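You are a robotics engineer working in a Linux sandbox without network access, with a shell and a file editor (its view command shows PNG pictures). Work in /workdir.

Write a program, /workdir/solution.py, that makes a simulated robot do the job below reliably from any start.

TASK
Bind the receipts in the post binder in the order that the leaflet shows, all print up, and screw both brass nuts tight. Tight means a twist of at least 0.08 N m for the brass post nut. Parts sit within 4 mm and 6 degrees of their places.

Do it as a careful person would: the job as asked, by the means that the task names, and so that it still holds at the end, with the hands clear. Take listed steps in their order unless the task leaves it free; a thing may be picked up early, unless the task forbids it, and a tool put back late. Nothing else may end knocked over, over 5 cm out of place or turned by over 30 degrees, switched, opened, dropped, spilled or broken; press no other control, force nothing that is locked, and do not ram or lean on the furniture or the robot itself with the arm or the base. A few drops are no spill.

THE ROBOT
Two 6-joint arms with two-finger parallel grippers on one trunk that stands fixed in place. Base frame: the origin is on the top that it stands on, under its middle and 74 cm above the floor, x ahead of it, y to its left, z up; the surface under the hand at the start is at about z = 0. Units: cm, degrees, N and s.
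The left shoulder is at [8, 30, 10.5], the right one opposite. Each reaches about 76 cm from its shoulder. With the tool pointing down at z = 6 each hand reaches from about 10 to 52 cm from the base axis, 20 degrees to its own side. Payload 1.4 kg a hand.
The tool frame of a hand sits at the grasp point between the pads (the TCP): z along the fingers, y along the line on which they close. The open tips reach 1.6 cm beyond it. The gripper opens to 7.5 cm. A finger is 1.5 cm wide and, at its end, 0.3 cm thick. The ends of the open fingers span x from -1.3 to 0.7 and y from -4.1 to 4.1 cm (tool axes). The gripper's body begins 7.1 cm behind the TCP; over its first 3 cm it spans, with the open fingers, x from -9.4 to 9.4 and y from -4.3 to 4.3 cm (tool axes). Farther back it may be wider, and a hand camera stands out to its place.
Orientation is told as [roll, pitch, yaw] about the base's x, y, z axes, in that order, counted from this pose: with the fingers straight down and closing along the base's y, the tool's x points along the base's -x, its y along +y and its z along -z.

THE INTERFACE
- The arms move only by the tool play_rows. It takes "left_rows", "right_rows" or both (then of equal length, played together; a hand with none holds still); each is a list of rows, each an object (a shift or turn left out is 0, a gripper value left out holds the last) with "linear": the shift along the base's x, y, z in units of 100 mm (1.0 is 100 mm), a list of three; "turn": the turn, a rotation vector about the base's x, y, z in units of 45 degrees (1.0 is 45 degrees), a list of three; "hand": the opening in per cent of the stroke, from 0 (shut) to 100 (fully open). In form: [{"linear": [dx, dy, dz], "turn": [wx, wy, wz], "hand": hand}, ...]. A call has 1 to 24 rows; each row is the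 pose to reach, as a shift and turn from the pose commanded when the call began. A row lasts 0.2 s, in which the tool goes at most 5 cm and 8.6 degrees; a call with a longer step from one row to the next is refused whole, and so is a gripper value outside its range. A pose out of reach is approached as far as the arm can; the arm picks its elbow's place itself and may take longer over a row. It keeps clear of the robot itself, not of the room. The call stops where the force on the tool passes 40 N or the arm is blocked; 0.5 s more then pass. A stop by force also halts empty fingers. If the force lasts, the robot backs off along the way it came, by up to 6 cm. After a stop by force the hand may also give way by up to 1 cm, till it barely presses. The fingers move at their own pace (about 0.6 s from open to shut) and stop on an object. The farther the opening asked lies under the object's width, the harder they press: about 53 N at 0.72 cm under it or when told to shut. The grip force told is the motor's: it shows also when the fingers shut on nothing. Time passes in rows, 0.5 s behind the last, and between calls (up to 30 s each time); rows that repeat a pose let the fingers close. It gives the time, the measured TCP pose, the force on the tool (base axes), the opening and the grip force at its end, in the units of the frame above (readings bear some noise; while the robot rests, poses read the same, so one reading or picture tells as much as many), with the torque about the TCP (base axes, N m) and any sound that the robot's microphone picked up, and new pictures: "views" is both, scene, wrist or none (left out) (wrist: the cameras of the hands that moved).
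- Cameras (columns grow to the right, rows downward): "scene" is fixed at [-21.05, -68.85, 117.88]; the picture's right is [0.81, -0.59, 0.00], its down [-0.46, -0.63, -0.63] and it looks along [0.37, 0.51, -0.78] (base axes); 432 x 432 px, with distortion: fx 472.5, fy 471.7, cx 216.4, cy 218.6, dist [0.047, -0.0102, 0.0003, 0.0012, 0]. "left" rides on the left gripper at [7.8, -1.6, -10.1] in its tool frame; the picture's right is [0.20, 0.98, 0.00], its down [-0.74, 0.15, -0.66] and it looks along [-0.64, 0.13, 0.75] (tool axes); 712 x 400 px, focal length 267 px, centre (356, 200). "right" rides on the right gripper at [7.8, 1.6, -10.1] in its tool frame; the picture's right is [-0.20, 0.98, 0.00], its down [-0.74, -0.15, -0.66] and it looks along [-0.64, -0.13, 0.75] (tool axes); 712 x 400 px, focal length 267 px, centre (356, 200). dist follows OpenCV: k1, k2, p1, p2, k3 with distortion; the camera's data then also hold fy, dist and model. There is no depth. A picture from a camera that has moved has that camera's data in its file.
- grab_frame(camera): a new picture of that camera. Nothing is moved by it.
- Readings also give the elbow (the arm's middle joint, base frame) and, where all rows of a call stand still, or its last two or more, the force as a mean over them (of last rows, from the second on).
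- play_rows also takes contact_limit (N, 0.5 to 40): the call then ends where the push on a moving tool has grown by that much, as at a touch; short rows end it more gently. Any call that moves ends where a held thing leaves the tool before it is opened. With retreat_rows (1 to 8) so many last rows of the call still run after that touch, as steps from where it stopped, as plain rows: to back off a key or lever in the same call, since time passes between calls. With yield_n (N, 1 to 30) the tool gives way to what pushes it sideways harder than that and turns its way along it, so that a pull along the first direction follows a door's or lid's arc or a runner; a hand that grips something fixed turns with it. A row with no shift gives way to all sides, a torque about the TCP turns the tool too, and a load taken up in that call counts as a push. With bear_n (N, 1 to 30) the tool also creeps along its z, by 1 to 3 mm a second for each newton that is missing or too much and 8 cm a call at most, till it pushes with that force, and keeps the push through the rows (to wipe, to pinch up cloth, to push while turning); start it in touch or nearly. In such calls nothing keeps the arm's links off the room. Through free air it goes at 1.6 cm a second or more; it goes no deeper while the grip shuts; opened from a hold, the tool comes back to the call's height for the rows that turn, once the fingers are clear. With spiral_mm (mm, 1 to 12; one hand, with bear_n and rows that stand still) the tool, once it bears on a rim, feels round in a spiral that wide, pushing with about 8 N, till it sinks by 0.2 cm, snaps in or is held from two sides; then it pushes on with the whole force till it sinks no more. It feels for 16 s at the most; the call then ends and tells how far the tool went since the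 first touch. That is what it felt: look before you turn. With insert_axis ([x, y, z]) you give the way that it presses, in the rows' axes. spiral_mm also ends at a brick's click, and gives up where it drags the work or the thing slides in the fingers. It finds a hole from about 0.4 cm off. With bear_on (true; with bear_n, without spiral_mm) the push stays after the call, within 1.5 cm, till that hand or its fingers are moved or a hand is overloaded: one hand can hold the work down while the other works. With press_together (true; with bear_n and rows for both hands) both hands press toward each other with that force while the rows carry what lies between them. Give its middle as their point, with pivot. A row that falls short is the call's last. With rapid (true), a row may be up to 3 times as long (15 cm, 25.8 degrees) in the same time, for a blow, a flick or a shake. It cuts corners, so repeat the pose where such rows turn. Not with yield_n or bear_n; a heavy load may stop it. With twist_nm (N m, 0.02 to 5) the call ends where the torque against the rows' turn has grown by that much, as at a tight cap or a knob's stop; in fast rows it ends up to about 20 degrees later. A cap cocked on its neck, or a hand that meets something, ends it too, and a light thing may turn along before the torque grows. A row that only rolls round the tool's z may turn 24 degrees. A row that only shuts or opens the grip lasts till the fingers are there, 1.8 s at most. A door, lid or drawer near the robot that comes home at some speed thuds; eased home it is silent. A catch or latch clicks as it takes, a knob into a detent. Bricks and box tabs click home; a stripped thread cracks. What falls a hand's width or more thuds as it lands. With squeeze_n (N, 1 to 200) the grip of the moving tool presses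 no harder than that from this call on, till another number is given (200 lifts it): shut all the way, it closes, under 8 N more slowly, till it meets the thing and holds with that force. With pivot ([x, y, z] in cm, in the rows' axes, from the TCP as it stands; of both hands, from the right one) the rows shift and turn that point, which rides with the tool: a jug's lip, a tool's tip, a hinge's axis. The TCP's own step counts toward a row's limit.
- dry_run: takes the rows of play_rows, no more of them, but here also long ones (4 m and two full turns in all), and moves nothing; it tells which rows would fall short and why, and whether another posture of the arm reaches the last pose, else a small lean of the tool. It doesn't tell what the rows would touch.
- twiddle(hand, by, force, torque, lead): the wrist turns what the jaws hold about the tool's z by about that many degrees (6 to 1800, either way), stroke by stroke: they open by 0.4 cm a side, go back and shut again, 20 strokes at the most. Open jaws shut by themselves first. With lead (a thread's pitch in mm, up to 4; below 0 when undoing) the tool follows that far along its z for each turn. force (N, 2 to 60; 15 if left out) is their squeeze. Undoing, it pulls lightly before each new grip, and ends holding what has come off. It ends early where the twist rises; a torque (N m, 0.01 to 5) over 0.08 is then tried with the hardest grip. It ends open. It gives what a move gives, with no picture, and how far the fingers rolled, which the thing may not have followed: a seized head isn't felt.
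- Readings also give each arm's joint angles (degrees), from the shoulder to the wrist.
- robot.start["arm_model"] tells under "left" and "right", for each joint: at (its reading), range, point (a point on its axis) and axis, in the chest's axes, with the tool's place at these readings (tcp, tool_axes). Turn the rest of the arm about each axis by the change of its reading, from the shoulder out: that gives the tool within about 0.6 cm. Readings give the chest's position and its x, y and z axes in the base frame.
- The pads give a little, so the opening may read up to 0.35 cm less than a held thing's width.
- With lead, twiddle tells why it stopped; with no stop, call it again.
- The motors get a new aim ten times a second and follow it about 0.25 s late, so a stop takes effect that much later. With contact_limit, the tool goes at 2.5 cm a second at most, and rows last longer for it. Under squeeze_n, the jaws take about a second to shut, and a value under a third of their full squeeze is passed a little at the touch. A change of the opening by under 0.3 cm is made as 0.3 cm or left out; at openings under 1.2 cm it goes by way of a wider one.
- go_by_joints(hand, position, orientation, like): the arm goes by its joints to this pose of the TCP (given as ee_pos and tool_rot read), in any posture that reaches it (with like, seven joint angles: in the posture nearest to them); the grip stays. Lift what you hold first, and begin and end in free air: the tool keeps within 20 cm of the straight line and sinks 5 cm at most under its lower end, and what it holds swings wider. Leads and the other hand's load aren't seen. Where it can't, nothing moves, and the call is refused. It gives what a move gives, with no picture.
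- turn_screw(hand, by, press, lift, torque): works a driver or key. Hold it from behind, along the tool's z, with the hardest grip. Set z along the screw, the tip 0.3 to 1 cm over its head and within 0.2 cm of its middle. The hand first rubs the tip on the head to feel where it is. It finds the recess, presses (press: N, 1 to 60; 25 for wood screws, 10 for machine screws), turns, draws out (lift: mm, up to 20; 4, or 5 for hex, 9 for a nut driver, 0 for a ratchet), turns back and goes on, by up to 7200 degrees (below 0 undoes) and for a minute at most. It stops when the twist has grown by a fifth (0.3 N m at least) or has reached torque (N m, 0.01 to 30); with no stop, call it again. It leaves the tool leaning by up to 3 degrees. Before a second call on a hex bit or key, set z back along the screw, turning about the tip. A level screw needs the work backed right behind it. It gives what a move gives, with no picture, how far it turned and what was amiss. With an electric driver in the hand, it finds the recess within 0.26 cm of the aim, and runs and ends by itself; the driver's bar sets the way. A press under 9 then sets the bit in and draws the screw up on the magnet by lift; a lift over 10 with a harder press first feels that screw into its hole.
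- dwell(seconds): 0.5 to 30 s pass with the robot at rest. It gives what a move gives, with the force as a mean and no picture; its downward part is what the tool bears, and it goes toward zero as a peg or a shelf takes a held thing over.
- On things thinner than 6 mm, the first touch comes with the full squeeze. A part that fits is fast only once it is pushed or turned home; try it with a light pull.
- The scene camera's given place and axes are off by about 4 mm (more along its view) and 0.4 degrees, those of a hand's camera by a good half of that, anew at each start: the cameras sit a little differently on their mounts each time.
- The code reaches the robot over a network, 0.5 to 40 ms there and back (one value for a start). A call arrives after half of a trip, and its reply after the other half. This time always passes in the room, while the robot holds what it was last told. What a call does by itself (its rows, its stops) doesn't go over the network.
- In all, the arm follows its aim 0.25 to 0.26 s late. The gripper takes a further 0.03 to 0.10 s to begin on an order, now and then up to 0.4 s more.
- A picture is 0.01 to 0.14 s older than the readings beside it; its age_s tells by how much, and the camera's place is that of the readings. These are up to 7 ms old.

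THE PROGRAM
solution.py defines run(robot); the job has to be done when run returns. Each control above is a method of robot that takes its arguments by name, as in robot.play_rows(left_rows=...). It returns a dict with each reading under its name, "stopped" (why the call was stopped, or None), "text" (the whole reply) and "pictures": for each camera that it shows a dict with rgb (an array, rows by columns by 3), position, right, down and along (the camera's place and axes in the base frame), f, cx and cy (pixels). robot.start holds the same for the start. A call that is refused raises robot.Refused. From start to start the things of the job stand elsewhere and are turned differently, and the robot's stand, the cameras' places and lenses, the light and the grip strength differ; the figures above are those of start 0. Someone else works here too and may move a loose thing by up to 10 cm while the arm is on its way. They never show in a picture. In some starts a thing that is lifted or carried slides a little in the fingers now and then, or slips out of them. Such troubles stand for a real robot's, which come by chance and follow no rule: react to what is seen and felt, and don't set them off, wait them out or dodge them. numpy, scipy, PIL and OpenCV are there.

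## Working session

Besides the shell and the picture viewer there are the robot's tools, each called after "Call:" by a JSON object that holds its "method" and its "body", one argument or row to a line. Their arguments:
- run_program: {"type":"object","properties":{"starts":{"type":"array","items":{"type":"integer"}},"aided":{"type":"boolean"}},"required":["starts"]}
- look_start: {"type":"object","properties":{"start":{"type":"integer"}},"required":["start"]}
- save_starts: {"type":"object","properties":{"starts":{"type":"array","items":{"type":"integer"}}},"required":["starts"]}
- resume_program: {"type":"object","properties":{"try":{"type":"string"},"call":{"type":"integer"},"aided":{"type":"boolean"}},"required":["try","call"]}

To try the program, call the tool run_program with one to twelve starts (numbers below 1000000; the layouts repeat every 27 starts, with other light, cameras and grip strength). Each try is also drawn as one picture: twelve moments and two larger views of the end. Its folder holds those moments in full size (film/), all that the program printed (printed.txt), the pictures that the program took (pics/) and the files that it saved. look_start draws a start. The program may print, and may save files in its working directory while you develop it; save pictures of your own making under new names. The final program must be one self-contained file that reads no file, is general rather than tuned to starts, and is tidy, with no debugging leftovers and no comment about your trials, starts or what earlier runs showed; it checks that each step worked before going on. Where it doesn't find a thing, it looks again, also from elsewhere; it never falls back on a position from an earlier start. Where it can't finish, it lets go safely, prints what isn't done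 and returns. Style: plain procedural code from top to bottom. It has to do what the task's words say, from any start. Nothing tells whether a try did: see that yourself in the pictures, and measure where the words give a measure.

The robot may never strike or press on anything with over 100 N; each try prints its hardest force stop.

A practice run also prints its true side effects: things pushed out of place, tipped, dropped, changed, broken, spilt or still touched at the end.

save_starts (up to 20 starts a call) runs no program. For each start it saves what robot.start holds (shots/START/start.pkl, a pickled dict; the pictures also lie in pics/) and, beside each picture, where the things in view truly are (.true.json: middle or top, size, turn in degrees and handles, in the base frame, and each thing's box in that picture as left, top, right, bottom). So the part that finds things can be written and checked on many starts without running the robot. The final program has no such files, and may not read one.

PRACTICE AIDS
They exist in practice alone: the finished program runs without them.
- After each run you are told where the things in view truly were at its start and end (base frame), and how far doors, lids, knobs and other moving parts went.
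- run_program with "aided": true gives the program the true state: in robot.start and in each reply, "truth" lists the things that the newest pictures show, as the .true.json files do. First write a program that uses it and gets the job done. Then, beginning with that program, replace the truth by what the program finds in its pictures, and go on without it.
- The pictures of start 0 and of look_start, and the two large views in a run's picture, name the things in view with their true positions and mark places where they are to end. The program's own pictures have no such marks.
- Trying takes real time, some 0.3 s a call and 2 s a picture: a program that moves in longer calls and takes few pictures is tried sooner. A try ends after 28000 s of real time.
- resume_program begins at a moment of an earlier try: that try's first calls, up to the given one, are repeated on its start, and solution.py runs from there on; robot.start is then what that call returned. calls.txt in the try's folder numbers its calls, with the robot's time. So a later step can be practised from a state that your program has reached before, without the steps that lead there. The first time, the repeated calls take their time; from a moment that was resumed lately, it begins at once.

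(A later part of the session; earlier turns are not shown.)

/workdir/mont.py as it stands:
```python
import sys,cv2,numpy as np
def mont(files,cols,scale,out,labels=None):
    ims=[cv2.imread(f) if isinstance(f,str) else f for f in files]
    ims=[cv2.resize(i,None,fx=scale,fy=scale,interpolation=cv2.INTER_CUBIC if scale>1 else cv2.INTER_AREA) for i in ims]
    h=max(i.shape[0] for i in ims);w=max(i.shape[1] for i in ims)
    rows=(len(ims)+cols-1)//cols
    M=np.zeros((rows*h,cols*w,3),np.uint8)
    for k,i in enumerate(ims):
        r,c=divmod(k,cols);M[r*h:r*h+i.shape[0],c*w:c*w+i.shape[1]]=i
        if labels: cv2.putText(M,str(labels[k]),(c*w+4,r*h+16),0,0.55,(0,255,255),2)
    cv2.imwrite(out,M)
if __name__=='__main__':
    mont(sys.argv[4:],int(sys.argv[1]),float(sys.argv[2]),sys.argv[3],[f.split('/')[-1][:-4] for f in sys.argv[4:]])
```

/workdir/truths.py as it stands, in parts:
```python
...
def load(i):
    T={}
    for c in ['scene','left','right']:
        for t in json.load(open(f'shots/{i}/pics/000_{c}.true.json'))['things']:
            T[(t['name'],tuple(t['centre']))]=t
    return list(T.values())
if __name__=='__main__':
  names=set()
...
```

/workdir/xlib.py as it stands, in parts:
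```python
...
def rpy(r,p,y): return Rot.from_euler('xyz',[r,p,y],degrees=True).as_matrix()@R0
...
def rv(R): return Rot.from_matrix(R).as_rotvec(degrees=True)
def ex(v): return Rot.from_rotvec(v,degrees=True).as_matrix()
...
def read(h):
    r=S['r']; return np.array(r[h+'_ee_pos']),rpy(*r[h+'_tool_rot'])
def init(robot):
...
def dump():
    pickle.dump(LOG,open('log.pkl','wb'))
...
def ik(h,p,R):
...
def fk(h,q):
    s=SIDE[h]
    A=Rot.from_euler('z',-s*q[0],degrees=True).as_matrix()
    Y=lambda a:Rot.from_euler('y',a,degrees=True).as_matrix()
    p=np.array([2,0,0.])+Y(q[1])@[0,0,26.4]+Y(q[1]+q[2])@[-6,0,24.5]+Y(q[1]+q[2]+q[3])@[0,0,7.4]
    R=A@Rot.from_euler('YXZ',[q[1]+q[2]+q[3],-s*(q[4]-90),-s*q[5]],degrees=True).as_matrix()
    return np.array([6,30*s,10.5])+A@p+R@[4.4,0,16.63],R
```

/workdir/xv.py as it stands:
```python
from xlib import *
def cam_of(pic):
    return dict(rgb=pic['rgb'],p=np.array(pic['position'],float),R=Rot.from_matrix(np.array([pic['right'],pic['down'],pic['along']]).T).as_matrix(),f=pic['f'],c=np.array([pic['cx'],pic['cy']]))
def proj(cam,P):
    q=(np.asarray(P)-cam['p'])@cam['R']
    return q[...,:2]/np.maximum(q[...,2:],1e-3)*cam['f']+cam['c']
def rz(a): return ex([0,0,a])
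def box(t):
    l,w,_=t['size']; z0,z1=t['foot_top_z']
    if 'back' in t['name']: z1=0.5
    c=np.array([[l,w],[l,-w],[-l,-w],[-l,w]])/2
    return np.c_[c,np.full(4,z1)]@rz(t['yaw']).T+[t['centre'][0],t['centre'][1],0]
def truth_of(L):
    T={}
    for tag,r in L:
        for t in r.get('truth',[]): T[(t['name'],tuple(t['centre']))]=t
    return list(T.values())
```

View /workdir/v/a.png

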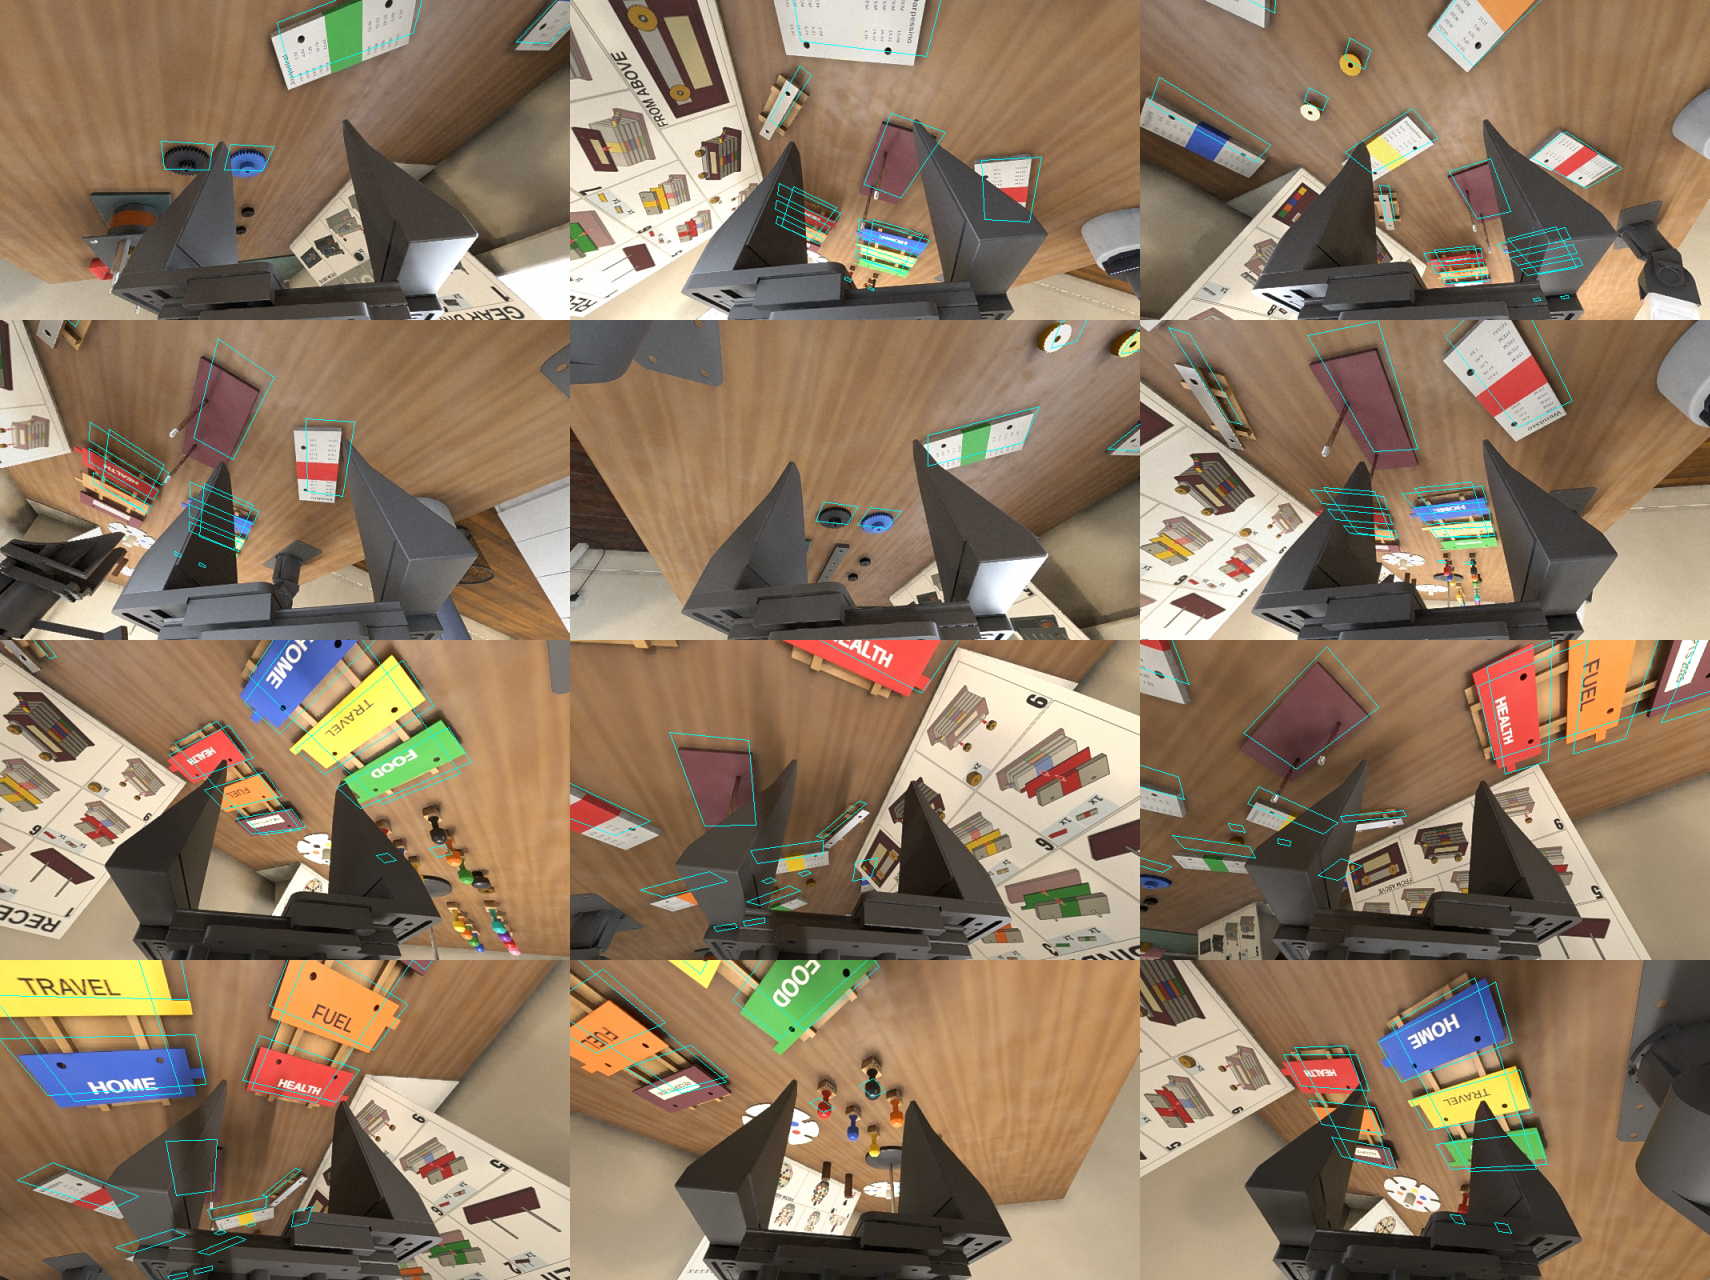

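```bash
cd /workdir; python3 - <<'E'
import json,cv2,numpy as np
from mont import mont
ims=[];lab=[]
for s in range(27):
    best=None
    for c in ('right','left','scene'):
        for t in json.load(open(f'shots/{s}/pics/000_{c}.true.json'))['things']:
            if t['name'].startswith('yellow band') and 'box' in t:
                b=t['box'];a=(b[2]-b[0])*(b[3]-b[1])
                if best is None or a>best[0]: best=(a,c,b)
    if not best: continue
    a,c,b=best; im=cv2.imread(f'shots/{s}/pics/000_{c}.png')
    cx,cy=(b[0]+b[2])/2,(b[1]+b[3])/2; r=int(max(b[2]-b[0],b[3]-b[1],40)*1.15)
    ims.append(cv2.resize(cv2.getRectSubPix(im,(r,r),(cx,cy)),(240,240),interpolation=cv2.INTER_CUBIC));lab.append(f'{s} {c}')
mont(ims,7,1,'v/a.png',lab)
E
```

```text
(no output)
```

View /workdir/v/a.png

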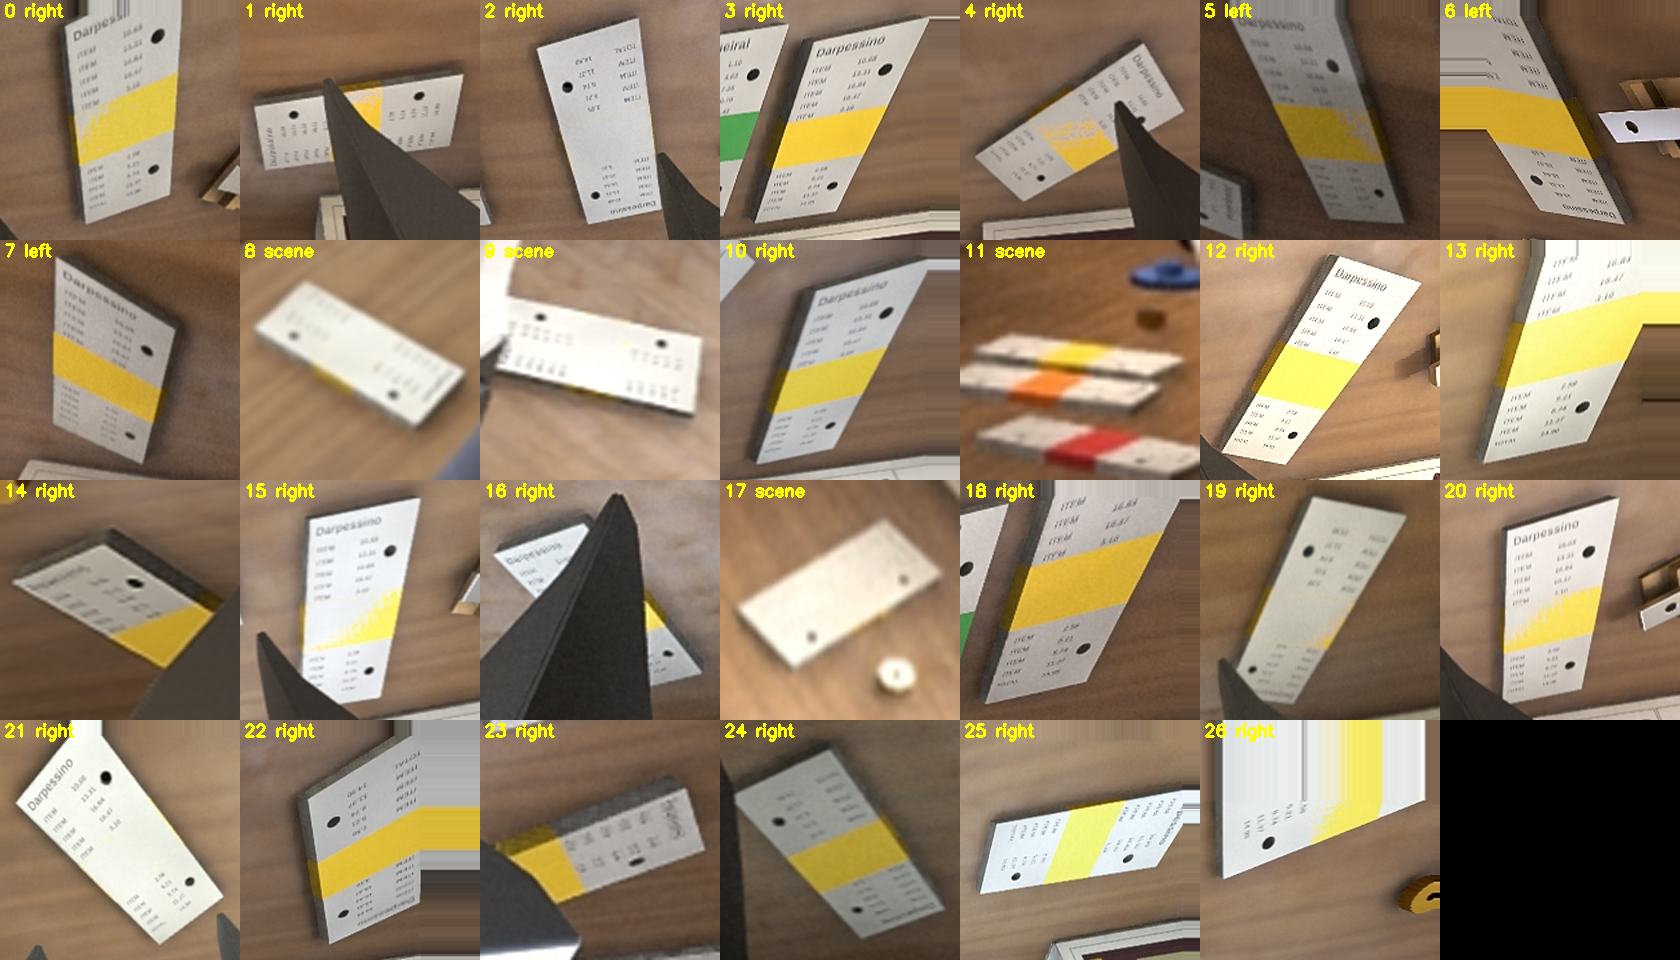

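```bash
cd /workdir
python3 -c "
from mont import *
mont([f'shots/{i}/pics/000_{c}.png' for i in range(1,31,2) for c in ('left','right')],6,.42,'v/a.png',[i for i in range(1,31,2) for c in 'ab'])
"
```

```text
(no output)
```

View /workdir/v/a.png

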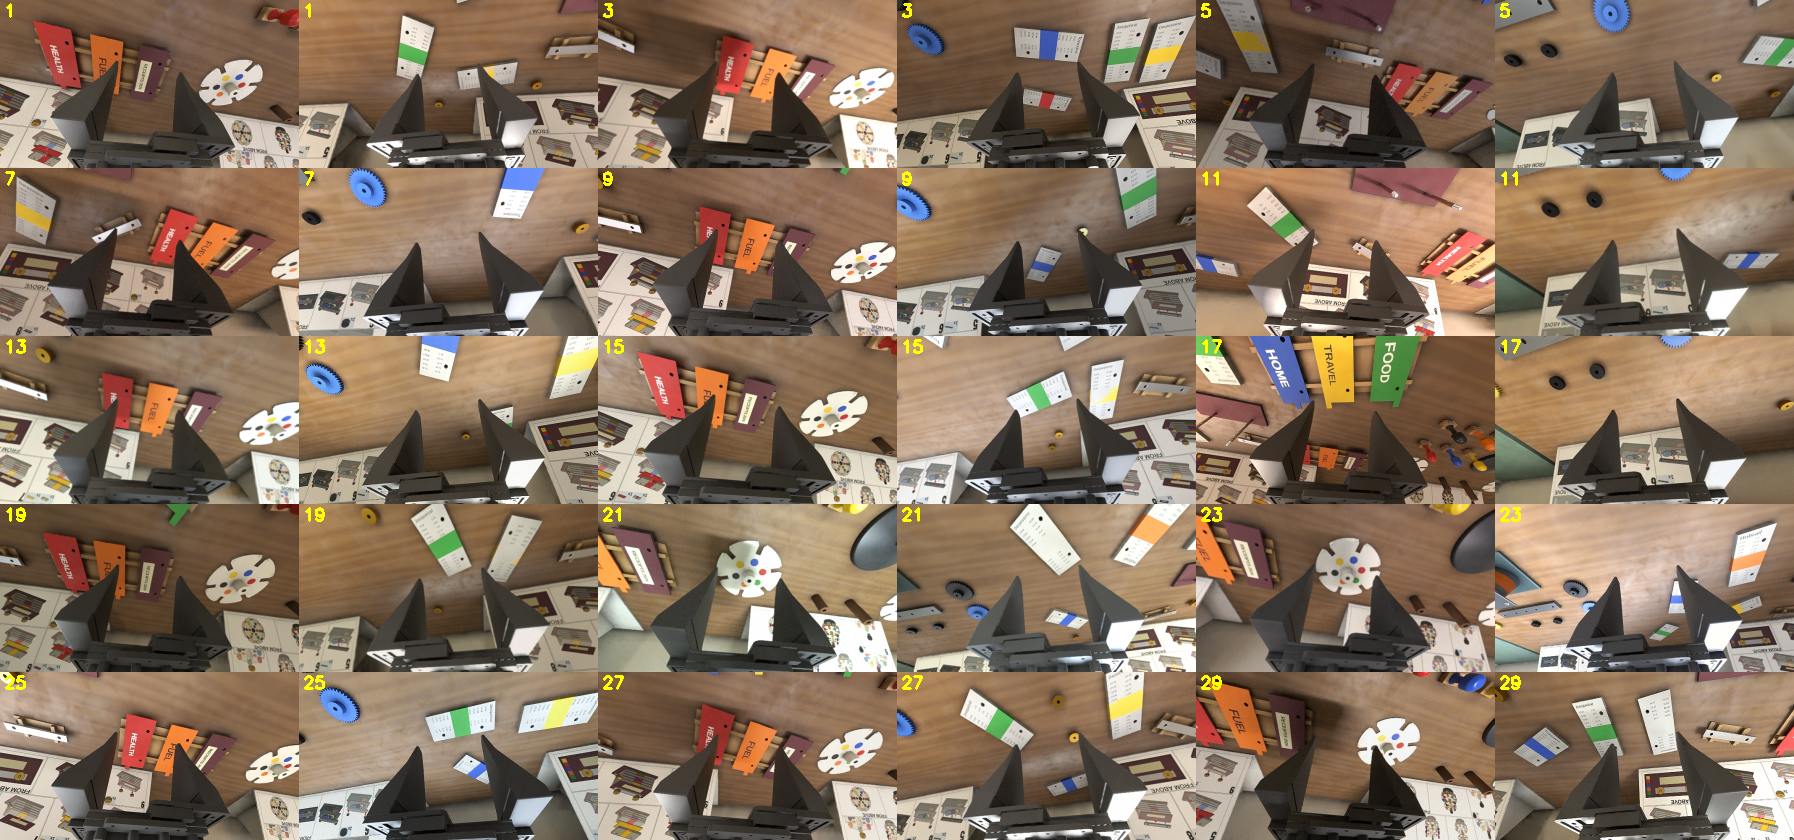

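```bash
cd /workdir; cat >> xv.py <<'E'
from scipy.optimize import least_squares
def chroma(rgb):
    l=np.log(rgb.astype(np.float32)+10)
    return np.dstack([l[...,0]-l[...,1],l[...,2]-l[...,1],l[...,1]])
def sample(img,uv):
    sh=uv.shape[:-1]
    m=uv.reshape(-1,uv.shape[-2],2).astype(np.float32)
    o=cv2.remap(img,m[...,0],m[...,1],cv2.INTER_LINEAR,borderMode=cv2.BORDER_REPLICATE)
    return o.reshape(sh+o.shape[2:])
E
python3 - <<'E'
from xv import *
import json,collections
np.set_printoptions(precision=2,suppress=True,linewidth=200)
D=collections.defaultdict(list)
for s in range(31):
    d=pickle.load(open(f'shots/{s}/start.pkl','rb'))
    for h in ('left','right'):
        cam=cam_of(d['pictures'][h]); C=chroma(cv2.GaussianBlur(cam['rgb'],(0,0),1))
        w=C[:150].reshape(-1,3); w=w[(w[:,0]>.08)&(w[:,0]<.55)&(w[:,1]<-.05)&(w[:,1]>-.6)]
        D['wood'].append(np.median(w,0))
        for t in json.load(open(f'shots/{s}/pics/000_{h}.true.json'))['things']:
            if 'box' not in t or 'rest' in t['name']: continue
            b=t['box']
            if b[1]<2 or b[0]<2 or b[2]>709: continue
            x,y=(b[0]+b[2])//2,(b[1]+b[3])//2
            r=3 if 'bundle' in t['name'] or 'strip' in t['name'] else 5 if 'nut' in t['name'] else 16
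            c=np.median(C[y-r:y+r,x-r:x+r].reshape(-1,3),0)
            if c[2]>4.3 or abs(c[:2]).max()>.25: D[t['name']].append(c)
for k,v in D.items():
    v=np.array(v);print(k,len(v),'u',np.percentile(v[:,0],[0,10,50,90,100]),'v',np.percentile(v[:,1],[0,10,50,90,100]),'l',np.percentile(v[:,2],[0,50,100]))
E
```

```text
wood 62 u [0.13 0.19 0.23 0.26 0.3 ] v [-0.36 -0.3  -0.24 -0.19 -0.16] l [4.45 4.81 5.22]
orange tab card 27 u [0.36 0.41 0.55 0.61 0.69] v [-0.77 -0.69 -0.6  -0.46 -0.32] l [4.2  4.84 5.18]
red tab card 24 u [0.31 0.51 0.81 0.98 1.01] v [-0.3  -0.11 -0.07 -0.01  0.01] l [4.01 4.21 4.88]
binder front cover 28 u [0.   0.02 0.13 0.41 0.46] v [-0.21 -0.16 -0.08  0.03  0.08] l [4.04 4.71 5.49]
green banded receipt bundle 22 u [-0.71 -0.67 -0.61  0.    0.05] v [-0.73 -0.69 -0.54 -0.1  -0.07] l [4.96 5.22 5.51]
blue banded receipt bundle 13 u [-0.37 -0.35 -0.3  -0.06  0.06] v [-0.01  0.1   0.62  0.65  0.66] l [4.38 4.53 5.51]
brass post nut 32 u [0.01 0.16 0.27 0.33 0.37] v [-1.06 -1.02 -0.89 -0.76 -0.17] l [3.93 4.73 5.37]
small stamp wheel 7 u [-0.03 -0.02  0.02  0.06  0.09] v [-0.14 -0.12 -0.06 -0.01  0.  ] l [5.09 5.45 5.56]
yellow banded receipt bundle 12 u [-0.01  0.    0.03  0.08  0.09] v [-0.76 -0.56 -0.07 -0.02 -0.  ] l [4.3  5.29 5.58]
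steel clamp strip 16 u [-0.04 -0.01  0.02  0.07  0.1 ] v [-0.11 -0.07 -0.01  0.03  0.03] l [4.71 5.25 5.58]
red banded receipt bundle 2 u [0.84 0.86 0.92 0.99 1.  ] v [-0.05 -0.04 -0.01  0.01  0.02] l [4.17 4.39 4.62]
orange banded receipt bundle 3 u [0.25 0.27 0.35 0.41 0.43] v [-0.45 -0.41 -0.27 -0.26 -0.26] l [5.02 5.03 5.3 ]
```

```bash
cd /workdir; python3 - <<'E'
from mont import *
ims=[]
for f in ('018_right','022_right'):
    im=cv2.imread(f'runs/005_start0/pics/{f}.png')[130:400,120:620]
    im=cv2.resize((255*(im/255.)**.6).astype(np.uint8),None,fx=2.5,fy=2.5,interpolation=cv2.INTER_CUBIC)
    for x in range(150,620,50):
        cv2.line(im,(int((x-120+.5)*2.5),0),(int((x-120+.5)*2.5),700),(0,255,255),1);cv2.putText(im,str(x),(int((x-120)*2.5),12),0,.45,(0,255,255))
    for y in range(150,400,50):
        cv2.line(im,(0,int((y-130+.5)*2.5)),(1300,int((y-130+.5)*2.5)),(0,255,255),1);cv2.putText(im,str(y),(0,int((y-130)*2.5)),0,.45,(0,255,255))
    ims.append(im)
mont(ims,1,1,'v/a.png')
E
```

```text
(no output)
```

View /workdir/v/a.png

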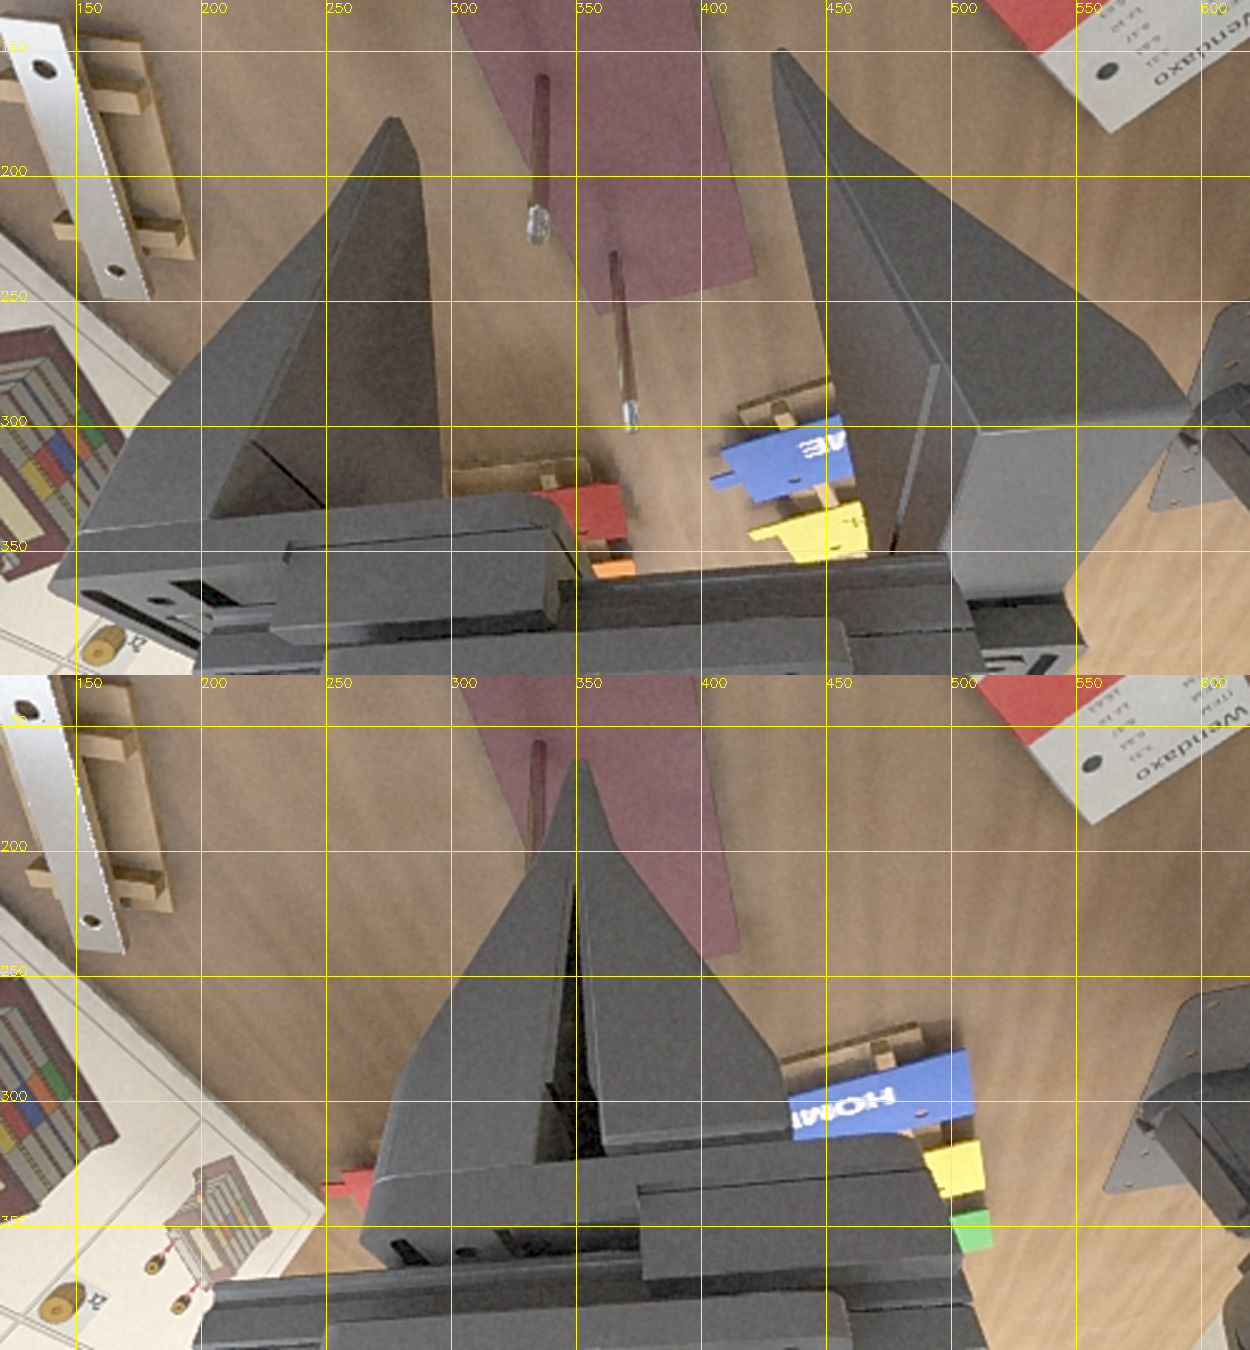

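```bash
cd /workdir; cat >> xv.py <<'E'
FA=np.array([[(349,163),(355,180),(366,317),(486,313),(503,350),(503,400),(263,400),(263,354),(284,283)],[(277,175),(288,193),(298,327),(342,327),(355,360),(355,400),(139,400),(139,364),(178,293)]])
FB=np.array([[(352,163),(367,200),(430,282),(437,312),(440,366),(440,400),(350,400),(350,340),(347,175)],[(431,148),(463,182),(577,265),(598,293),(548,366),(555,400),(466,400),(464,340),(428,160)]])
def free_mask(h,width,pad=7):
    m=np.zeros((400,712),np.uint8)
    for F in (FA,FB): cv2.fillPoly(m,[np.int32(F[0]+(F[1]-F[0])*width/7.5)],1)
    cv2.fillPoly(m,[np.int32([(195,374),(500,349),(520,400),(195,400)])],1)
    m=cv2.dilate(m,cv2.getStructuringElement(cv2.MORPH_ELLIPSE,(2*pad+1,2*pad+1)))
    return 1-(m if h=='right' else m[:,::-1])
PROTO=dict(wood=(.23,-.24),paper=(.01,-.04),red=(.9,-.04),orange=(.55,-.62),yellow=(.1,-.85),green=(-.62,-.55),blue=(-.33,.62),maroon=(.38,.05))
def phi(C,k):
    w=np.array(PROTO['wood']);d=np.array(PROTO[k])-w
    x=C[...,:2]-w; t=x@d/(d@d); o=np.abs(x@[d[1],-d[0]])/(d@d)
    return (np.clip(t*1.3,0,1)*np.clip(2-2.5*o/np.maximum(t,.6),0,1)).astype(np.float32)
E
cat > off1.py <<'E'
from xv import *
import sys
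np.set_printoptions(precision=2,suppress=True,linewidth=200)
def model(T,campos):
    out=[]
    for t in T:
        n=t['name'];cx=0;z0,z1=t['foot_top_z']
        if 'bundle' in n: k,l,w='paper',13,5.6
        elif 'tab card' in n: k,l,w,cx=n.split()[0],13,5.6,-.7
        elif 'front' in n: k,l,w='maroon',13.6,5.6
        elif 'back' in n: k,l,w,z1='maroon',15.6,6.8,.5
        else: continue
        Q=rz(t['yaw']);c=np.array([*t['centre'][:2],0])+Q@[cx,0,0]
        for ax,sg in ((0,1),(0,-1),(1,1),(1,-1)):
            N=np.zeros(3);N[ax]=sg;D=np.array([-N[1],N[0],0]);half=(l,w)[ax]/2;L=(w,l)[ax]/2
            s=np.arange(-L+.5,L-.4,.5)
            if k=='paper' and ax==1: s=s[abs(s)>2]
            if cx and ax==0 and sg==1: continue
            vis=(campos-c-Q@N*half)@(Q@N)>0
            P=c+(N*half+s[:,None]*D)@Q.T+[0,0,z0 if vis else z1]
            out.append((k,P,np.tile(Q@N,(len(s),1)),np.tile(Q@D,(len(s),1)),n))
    return out
def moved(cam,x,piv):
    Q=ex(x[:3]); return dict(cam,R=Q@cam['R'],p=Q@(cam['p']-piv)+piv+x[3:])
def fitcam(cam,h,T,piv,width=7.5,x0=None):
    C=chroma(cv2.GaussianBlur(cam['rgb'],(0,0),.6));free=free_mask(h,width).astype(np.float32)
    M=model(T,cam['p']);ks=sorted({m[0] for m in M})
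    PH=np.dstack([phi(C,k) for k in ks])
    P=np.vstack([m[1] for m in M]);N=np.vstack([m[2] for m in M]);D=np.vstack([m[3] for m in M]);K=np.concatenate([[ks.index(m[0])]*len(m[1]) for m in M])
    q=(P-cam['p'])@cam['R'];ok=(q[:,2]>3)&(np.linalg.norm(q,axis=1)<48)
    P,N,D,K=P[ok],N[ok],D[ok],K[ok]
    if len(P)<20: return None
    def valid(uv): return (uv[:,0]>4)&(uv[:,0]<707)&(uv[:,1]>4)&(uv[:,1]<395)&(free[np.clip(uv[:,1],0,399).astype(int),np.clip(uv[:,0],0,711).astype(int)]>0)
    def at(uv): return PH[np.clip(uv[:,1],0,399).astype(int),np.clip(uv[:,0],0,711).astype(int),K]
    def score(x):
        c=moved(cam,x,piv);a,b=proj(c,P-.6*N),proj(c,P+.6*N)
        return ((at(a)-at(b))*valid(a)*valid(b)).sum()
    rng=np.random.default_rng(0);x=np.zeros(6) if x0 is None else x0;best=score(x)
    for sc in (1,1,.6,.4,.2):
        xs=x+rng.normal(size=(400,6))*np.array([2.5,2.5,2.5,.6,.6,.6])*sc*(1 if x0 is None else .4);ss=[score(v) for v in xs]
        if max(ss)>best: best=max(ss);x=xs[np.argmax(ss)]
    for r in (10,6,4,3,3):
        c=moved(cam,x,piv);uv=proj(c,P);t=proj(c,P+.05*D)-uv;t/=np.linalg.norm(t,axis=1)[:,None];n=np.c_[t[:,1],-t[:,0]]
        n*=np.sign(((proj(c,P+.05*N)-uv)*n).sum(1))[:,None]
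        s=np.arange(-r-3,r+3.1,.5);G=uv[:,None]+s[None,:,None]*n[:,None]
        pr=np.stack([sample(PH[...,k].copy(),G) for k in range(len(ks))])[K,np.arange(len(K))]
        cs=np.c_[np.zeros(len(pr)),np.cumsum(pr,1)];i=np.arange(6,len(s)-6)
        resp=((cs[:,i]-cs[:,i-5])-(cs[:,i+6]-cs[:,i+1]))/5
        j=resp.argmax(1);m=resp.max(1);wgt=np.clip(resp-.8*m[:,None],0,None)*(abs(np.arange(len(i))-j[:,None])<4)
        off=(wgt*s[i]).sum(1)/(wgt.sum(1)+1e-9)
        g=valid(uv)&(m>.3)
        if g.sum()<15: return None
        tgt=uv+off[:,None]*n
        f=lambda x:np.r_[((proj(moved(cam,x,piv),P[g])-tgt[g])*n[g]).sum(1),x*[.05,.05,.05,.3,.3,.3]]
        sol=least_squares(f,x,loss='soft_l1',f_scale=.7);x=sol.x
    res=f(x)[:-6];cov=np.linalg.inv(sol.jac.T@sol.jac)
    return x,np.median(abs(res)),g.sum(),np.sqrt(np.diag(cov)),(P[g],tgt[g],n[g])
if __name__=='__main__':
  for run in sys.argv[1:]:
    L=pickle.load(open(f'runs/{run}/log.pkl','rb'));T=truth_of(L);out=[]
    for tag,r in L:
        for h,pic in r.get('pictures',{}).items():
            if h=='scene': continue
            cam=cam_of(pic);piv=np.array(r[h+'_ee_pos']);o=fitcam(cam,h,T,piv)
            if o is None: continue
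            q=np.delete(r[h+'_joint angles'],2)
            out.append(dict(h=h,cam=cam,piv=piv,R=rpy(*r[h+'_tool_rot']),q=q,x=o[0],res=o[1],n=o[2],sd=o[3],meas=o[4]))
            if o[3][:3].max()<.3: print(h[0],q,o[0],round(o[1],2),o[2])
    pickle.dump(out,open(f'v/{run}.pkl','wb'))
E
python3 off1.py 007_start0 007_start3 | awk 'NR%2==0' ; python3 - <<'E'
from xv import *
np.set_printoptions(precision=4,suppress=True,linewidth=200)
for h in ('right','left'):
  A=[];B=[]
  for s in range(31):
    d=pickle.load(open(f'shots/{s}/start.pkl','rb'));c=cam_of(d['pictures'][h]);R=rpy(*d[h+'_tool_rot'])
    A.append(R.T@(c['p']-d[h+'_ee_pos']));B.append(rv(R.T@c['R']))
  A,B=np.array(A),np.array(B);print(h,A.mean(0),A.std(0),B.mean(0),B.std(0));print(ex(B.mean(0)))
  if h=='right':
    Rm=ex(B.mean(0));pm=A.mean(0)
    for uv,y in (((277,176),-3.9),((431,149),3.9),((351,163),0)):
        d=Rm@[(uv[0]-356)/266.7,(uv[1]-200)/266.7,1];print(pm+d*(y-pm[1])/d[1],pm+d*(1.6-pm[2])/d[2])
E
```

```text
r [ 7.2  3.6 98.2 63.5 88.8 32. ] [ 0.63  3.07 -1.83  0.33  0.1  -0.67] 0.22 93
r [ 39.1   6.1  97.6  58.4  93.5 -74.5] [-0.48  3.63 -1.04 -0.07 -0.68 -1.32] 0.27 154
r [ 49.   14.6  83.   67.9  90.  -18.7] [-0.97  3.16 -0.96 -0.07 -0.82 -0.94] 0.33 211
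r [ 24.3   2.2  96.6  78.2  90.  -51.4] [ 0.09  3.11 -1.44 -0.23 -0.28 -0.62] 0.25 193
r [ 65.1  12.3  86.3  66.3  92.5 -52.9] [-1.73  2.62 -1.7   0.25 -1.34 -1.25] 0.45 235
r [ 34.3 -16.1 110.   76.9  91.5 -13.4] [-0.64  3.25 -1.11 -0.06 -0.39 -0.6 ] 0.29 167
r [ 53.8  18.5  77.2  76.3  91.3 -35.1] [-1.45  2.74 -1.73  0.05 -1.1  -0.92] 0.35 232
r [  8.2 -22.3 121.1  62.4  87.8  36.6] [ 0.92  2.51 -0.41  0.12 -0.04 -0.82] 0.46 87
r [ 41.2 -15.7 113.6  67.8  90.2   5.1] [-0.84  3.14 -0.9  -0.02 -0.6  -0.66] 0.49 193
l [  3.5 -21.1 113.2  72.1  87.3  42.1] [ 2.41  1.65 -1.65 -0.12  0.29 -0.46] 0.7 298
l [ 35.3  16.8  78.6  73.5  91.1 -56. ] [ 2.96  0.63 -1.64  0.44  0.67 -0.26] 0.21 170
l [30.8 28.5 66.1 80.6 90.3 54.9] [ 3.34  0.23 -2.62 -0.    0.57 -0.39] 0.48 205
l [ 27.5  18.8  76.4  77.2  90.1 -17.9] [ 2.97  1.4  -2.24  0.43  0.75 -0.1 ] 0.45 247
l [ 28.4  -0.3 106.3  57.4  92.  -77.5] [ 3.08  1.27 -1.85  0.44  0.41 -0.38] 0.24 178
l [ 37.6   4.4  96.8  75.8  90.8 -44.9] [ 3.15  0.39 -2.7   0.73  0.72  0.11] 0.39 224
l [ 13.2   2.8  99.8  63.2  90.9 -38. ] [ 3.02  2.1  -2.33  0.18  0.18 -0.16] 0.47 269
l [-26.7 -19.1 118.4  70.9  91.8 -51.9] [ 1.39  2.76 -2.07 -0.16 -0.41  0.07] 0.7 321
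l [  4.4 -34.5 126.9  67.8  83.6  64. ] [ 2.76  1.3  -1.91 -0.15  0.06 -0.69] 0.68 246
l [ 52.8 -15.7 116.5  66.5  92.1 -36.2] [ 4.09 -2.02 -1.81  0.29  0.73 -0.11] 0.47 170
r [ 0.5 25.9 73.8 81.6 89.2  0.9] [-1.58  2.79 -0.57 -0.35  0.1   0.42] 0.38 200
r [42.5 20.6 76.2 78.7 89.3 37.3] [-3.56  1.13 -0.75 -0.05 -0.95  0.04] 0.32 259
r [ 20.1   7.3  94.9  74.5  91.1 -76.2] [-2.79  2.1  -0.72 -0.02 -0.54  0.34] 0.23 196
r [ -8.8   5.3  94.5  74.9  90.2 -53.6] [-0.86  2.8  -1.15 -0.51  0.24  0.37] 0.23 115
r [-31.  -29.8 118.7  72.   89.    4.6] [ 1.33  2.82 -1.19 -0.42  0.99 -0.15] 0.16 92
r [ 58.9  -7.5 108.2  64.   92.5 -73. ] [-3.01  0.7  -1.14  0.58 -1.36 -0.35] 0.29 138
r [ 26.  -41.1 123.3  81.2  95.8 -45.6] [-3.15  1.84 -1.55 -0.44 -0.27  0.11] 0.47 136
r [ 53.9  18.5  77.2  76.3  91.2 -35.3] [-3.64 -0.   -1.41  0.33 -1.4   0.02] 0.28 211
r [  8.1 -22.4 121.3  61.9  87.7  36.5] [-1.83  2.64 -0.52 -0.62 -0.22 -0.37] 0.51 190
r [ 41.7 -15.7 113.5  68.2  90.3   5.6] [-3.78  2.12 -0.5   0.03 -1.12  0.22] 0.5 241
r [47.4 17.8 81.7 74.3 89.3 29.2] [-3.71  0.97 -0.78  0.05 -1.14  0.06] 0.47 238
l [ 6.4  7.1 89.  70.  89.1  1. ] [ 0.3   0.73  1.67 -0.01  0.18 -0.12] 0.82 209
l [ 35.3  16.6  79.2  74.   91.  -56.3] [ 0.95  0.33  1.62 -0.14  0.39 -0.31] 0.19 197
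l [30.5 27.9 66.1 80.9 90.1 54.8] [ 1.59  0.18  1.19  0.13  0.37 -0.27] 0.51 209
l [ 27.5  19.2  75.9  77.7  90.1 -17.8] [ 1.24  0.58  1.53 -0.03  0.3  -0.07] 0.38 198
l [ 12.4  -0.4 104.5  60.6  92.  -75.8] [ 1.07  0.47  1.55 -0.3   0.23  0.27] 0.59 140
l [19.6  0.8 98.1 70.  87.9 56.1] [ 1.08  0.39  0.96 -0.15  0.15 -0.22] 0.69 297
l [-27.6 -18.5 118.2  70.3  92.2 -52.8] [ 0.34  0.73  1.22 -0.02 -0.41  0.05] 0.82 349
l [  4.2 -34.4 126.6  68.1  83.5  63.7] [-0.13  0.75  1.14  0.01  0.26 -0.12] 0.78 251
l [ 40.4  -7.6 111.1  63.1  89.5  21.8] [ 1.52 -0.13  0.91 -0.23  0.34 -0.25] 0.83 287
right [  7.8226   1.598  -10.0433] [0.0609 0.0674 0.0153] [-29.5008 -36.2327  96.8236] [0.0672 0.0626 0.0557]
[[-0.2029 -0.7386 -0.6429]
 [ 0.9792 -0.1531 -0.1331]
 [-0.0001 -0.6565  0.7543]]
[ 0.889  -3.9     0.8793] [ 0.4315 -4.2628  1.6   ]
[0.3226 3.9    1.7671] [0.4287 3.8674 1.6   ]
[1.24   0.     0.3265] [ 0.4317 -0.1962  1.6   ]
left [  7.8023  -1.6321 -10.1443] [0.0451 0.0411 0.0271] [-34.3471 -27.9486  74.6895] [0.0635 0.0619 0.0639]
[[ 0.2031 -0.7386 -0.6428]
 [ 0.9792  0.1532  0.1334]
 [-0.0001 -0.6565  0.7543]]
```

```bash
cd /workdir; cat > off2.py <<'E'
from xv import *
import sys
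from scipy.sparse import lil_matrix
np.set_printoptions(precision=2,suppress=True,linewidth=200)
run=sys.argv[1];per=float(sys.argv[2])
O=[o for o in pickle.load(open(f'v/{run}.pkl','rb')) if o['sd'][:3].max()<.4 and o['res']<1]
L=pickle.load(open(f'runs/{run}/log.pkl','rb'));T=[t for t in truth_of(L) if any(k in t['name'] for k in('bundle','tab card','binder'))]
cen=np.array([t['centre'][:2] for t in T])
def owner(P):
    d=[]
    for t in T:
        l=np.abs((P-t['centre'])@rz(t['yaw']))[:,:2]-np.array(t['size'][:2])/2;d.append(l.max(1))
    return np.argmin(d,0)
prev={}
for o in O:
    o['own']=owner(o['meas'][0]);o['q']=ik(o['h'],o['piv'],o['R']);p,R=fk(o['h'],o['q'])
    o['mp']=R.T@(o['cam']['p']-p);o['mR']=R.T@o['cam']['R']
    for tag,r in L:
        if r.get('pictures',{}).get(o['h']) is not None and r[o['h']+'_ee_pos']==list(o['piv']):
            o['lag']=ik(o['h'],*r['cmd'])-o['q'] if 'cmd' in r else np.zeros(6)
nT=len(T);NA=6+6+3+6
def camera(o,a,d):
    q=o['q'];t=np.radians([q[1],q[1]+q[2],q[1]+q[2]+q[3]])
    g3=np.sin(t[1]-.24);g=np.array([0,np.sin(t[0])+.7*g3,g3,np.sin(t[2]),0,0])*np.r_[0,a[12:15],0,0]
    p,R=fk(o['h'],q+a[:6]+g+d+a[15:21]*np.clip(o['lag']/[.3,1,1,1,1,1],-1,1))
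    return dict(o['cam'],p=p+R@(o['mp']+a[9:12]),R=R@ex(a[6:9])@o['mR'])
def res(x,split=False):
    A={'right':x[:NA],'left':x[NA:2*NA]};ob=x[2*NA:2*NA+4*nT].reshape(-1,4);D=x[2*NA+4*nT:].reshape(-1,6);out=[]
    for i,o in enumerate(O):
        P,tg,n=o['meas'];k=o['own'];rel=P[:,:2]-cen[k]
        P=P+ob[k,:3]+np.radians(ob[k,3:])*np.c_[-rel[:,1],rel[:,0],0*k]
        out.append(((proj(camera(o,A[o['h']],D[i]*per),P)-tg)*n).sum(1)*.5)
    if split: return out
    pr=np.r_[[1/3]*6,[1/.25]*3,[1/.2]*3,[1/2]*3,[1/.3]*6]
    return np.concatenate(out+[x[:NA]*pr,x[NA:2*NA]*pr,(ob/[.03,.03,.1,.3]).ravel(),D.ravel()])
x=np.zeros(2*NA+4*nT+6*len(O));r0=res(x,True)
def jac(x):
    f0=res(x);J=np.zeros((len(f0),len(x)));n0=2*NA+4*nT
    for j in range(n0):
        y=x.copy();y[j]+=1e-4;J[:,j]=(res(y)-f0)/1e-4
    e=np.r_[0,np.cumsum([len(r) for r in r0])]
    for j in range(6):
        y=x.copy();y[n0+j::6]+=1e-4;d=(res(y)-f0)/1e-4
        for i in range(len(O)): J[e[i]:e[i+1],n0+6*i+j]=d[e[i]:e[i+1]]
    J[-6*len(O):,n0:]=np.eye(6*len(O));return f0,J
nm=sum(len(r) for r in r0)
for it in range(8):
    f,J=jac(x);w=np.ones(len(f));w[:nm]=1/np.sqrt(1+(f[:nm]/(.3 if it>1 else 5))**2)
    x=x-np.linalg.solve((J*w[:,None]).T@(J*w[:,None]),(J*w[:,None]).T@(f*w))
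for h,a in (('right',x[:NA]),('left',x[NA:2*NA])): print(h,'off',a[:6],'mount',a[6:12],'grav',a[12:15],'lag',a[15:21])
print('med res px',np.array([np.median(abs(r))*2 for r in res(x,True)]))
if per>.01:
  D=x[2*NA+4*nT:].reshape(-1,6)*per;print('per-picture sd',D.std(0))
  print([(t['name'][:3]+t['name'][-4:],round(z,2)) for t,z in zip(T,x[2*NA:2*NA+4*nT].reshape(-1,4)[:,2].tolist())])
E
for r in 007_start0 007_start3; do python3 off2.py $r 0.001;  python3 off2.py $r 0.3; done
```

```text
right off [-1.87  2.55 -1.97  2.71 -1.64 -0.03] mount [ 0.01 -0.09 -0.04 -0.07  0.08  0.07] grav [-0.09  0.03  2.67] lag [-0.1   0.14  0.07  0.08 -0.22 -0.28]
left off [-0.17  2.96 -2.34  1.74  1.27 -2.49] mount [-0.14  0.2   0.01  0.16 -0.   -0.3 ] grav [-0.89  0.69  0.19] lag [-0.21 -0.03 -0.   -0.09 -0.46 -0.13]
med res px [ 4.14  3.8   0.46  0.65  0.78  0.42  2.08  0.63  4.88  0.61  1.56  1.4   2.6   0.47  0.95  0.43  2.93  0.63  1.13  5.25  0.59  1.77  2.75  0.46  0.48  0.77 11.51  1.03  0.55  2.21  0.86  1.09  0.69
  0.99  0.65  1.45  2.8   1.31  1.57  0.76  2.35  1.25]
right off [-1.53  2.03 -0.02  0.96 -1.41  0.13] mount [-0.08  0.13 -0.06 -0.08  0.16 -0.01] grav [-0.73  0.    0.79] lag [-0.06 -0.09 -0.06  0.09 -0.27 -0.14]
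left off [ 0.19  1.72 -0.4   1.08  1.86 -2.39] mount [0.14 0.1  0.01 0.06 0.02 0.02] grav [-0.75 -0.22  0.27] lag [-0.2  -0.03  0.05 -0.06 -0.3  -0.24]
med res px [0.44 0.3  0.32 0.3  0.25 0.21 0.64 0.24 0.4  0.28 0.24 0.31 0.82 0.32 0.18 0.31 0.31 0.46 0.39 0.4  0.35 0.52 0.49 0.22 0.18 0.42 1.43 0.45 0.47 0.15 0.21 0.29 0.32 0.45 0.39 0.27 0.92 0.27 0.62
 0.32 0.51 0.62]
per-picture sd [0.25 0.08 0.17 0.2  0.33 0.18]
[('grecard', -0.2), ('grendle', 0.02), ('oracard', -0.13), ('orandle', -0.03), ('blucard', -0.08), ('blundle', 0.17), ('redcard', -0.04), ('redndle', -0.0), ('yelcard', -0.08), ('yelndle', 0.09), ('binover', 0.12), ('binoard', 0.1)]
right off [-1.07  2.54 -4.71  4.38  0.57 -0.23] mount [ 0.3   0.71  0.03 -0.03 -0.05 -0.24] grav [0.18 0.89 3.76] lag [-0.28 -0.28 -0.08  0.28 -0.18 -0.34]
left off [-0.31  1.07 -1.14  1.09  0.46  1.02] mount [ 0.    0.02 -0.02 -0.07  0.01 -0.23] grav [0.1  0.43 0.27] lag [-0.21  0.05  0.02 -0.12 -0.17 -0.06]
med res px [1.28 4.99 0.91 0.43 0.84 0.5  1.27 0.64 3.12 0.79 2.78 1.11 1.11 1.01 0.66 1.09 0.96 0.61 1.21 5.08 1.52 1.1  1.22 1.23 0.3  0.35 0.79 2.95 1.07 0.47 0.85 0.68 0.75 0.7  0.67 0.96 2.49 0.29 0.84
 1.43 0.87]
right off [-0.37  2.46 -1.79  3.    1.36  0.4 ] mount [ 0.19  0.23 -0.02  0.17  0.1  -0.16] grav [-0.59 -0.39  1.65] lag [-0.23 -0.13 -0.    0.11 -0.28 -0.07]
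left off [ 0.07 -0.51  0.41  0.18  0.98  1.15] mount [ 0.05 -0.01  0.   -0.12 -0.02 -0.  ] grav [0.49 0.16 0.22] lag [-0.2  -0.04  0.05 -0.02 -0.2  -0.11]
med res px [0.48 0.2  0.41 0.19 0.28 0.32 0.38 0.24 0.46 0.23 0.38 0.33 0.53 0.25 0.18 0.2  0.28 0.41 0.39 0.38 0.38 0.72 0.89 0.56 0.18 0.21 0.36 0.62 0.56 0.23 0.33 0.45 0.28 0.49 0.52 0.29 0.73 0.17 0.68
 0.34 0.47]
per-picture sd [0.23 0.07 0.12 0.14 0.36 0.15]
[('grecard', -0.11), ('grendle', 0.05), ('oracard', -0.1), ('orandle', 0.0), ('blucard', -0.05), ('blundle', -0.01), ('redcard', -0.05), ('redndle', -0.03), ('yelcard', -0.04), ('yelndle', 0.05), ('binover', 0.15), ('binoard', 0.1)]
```

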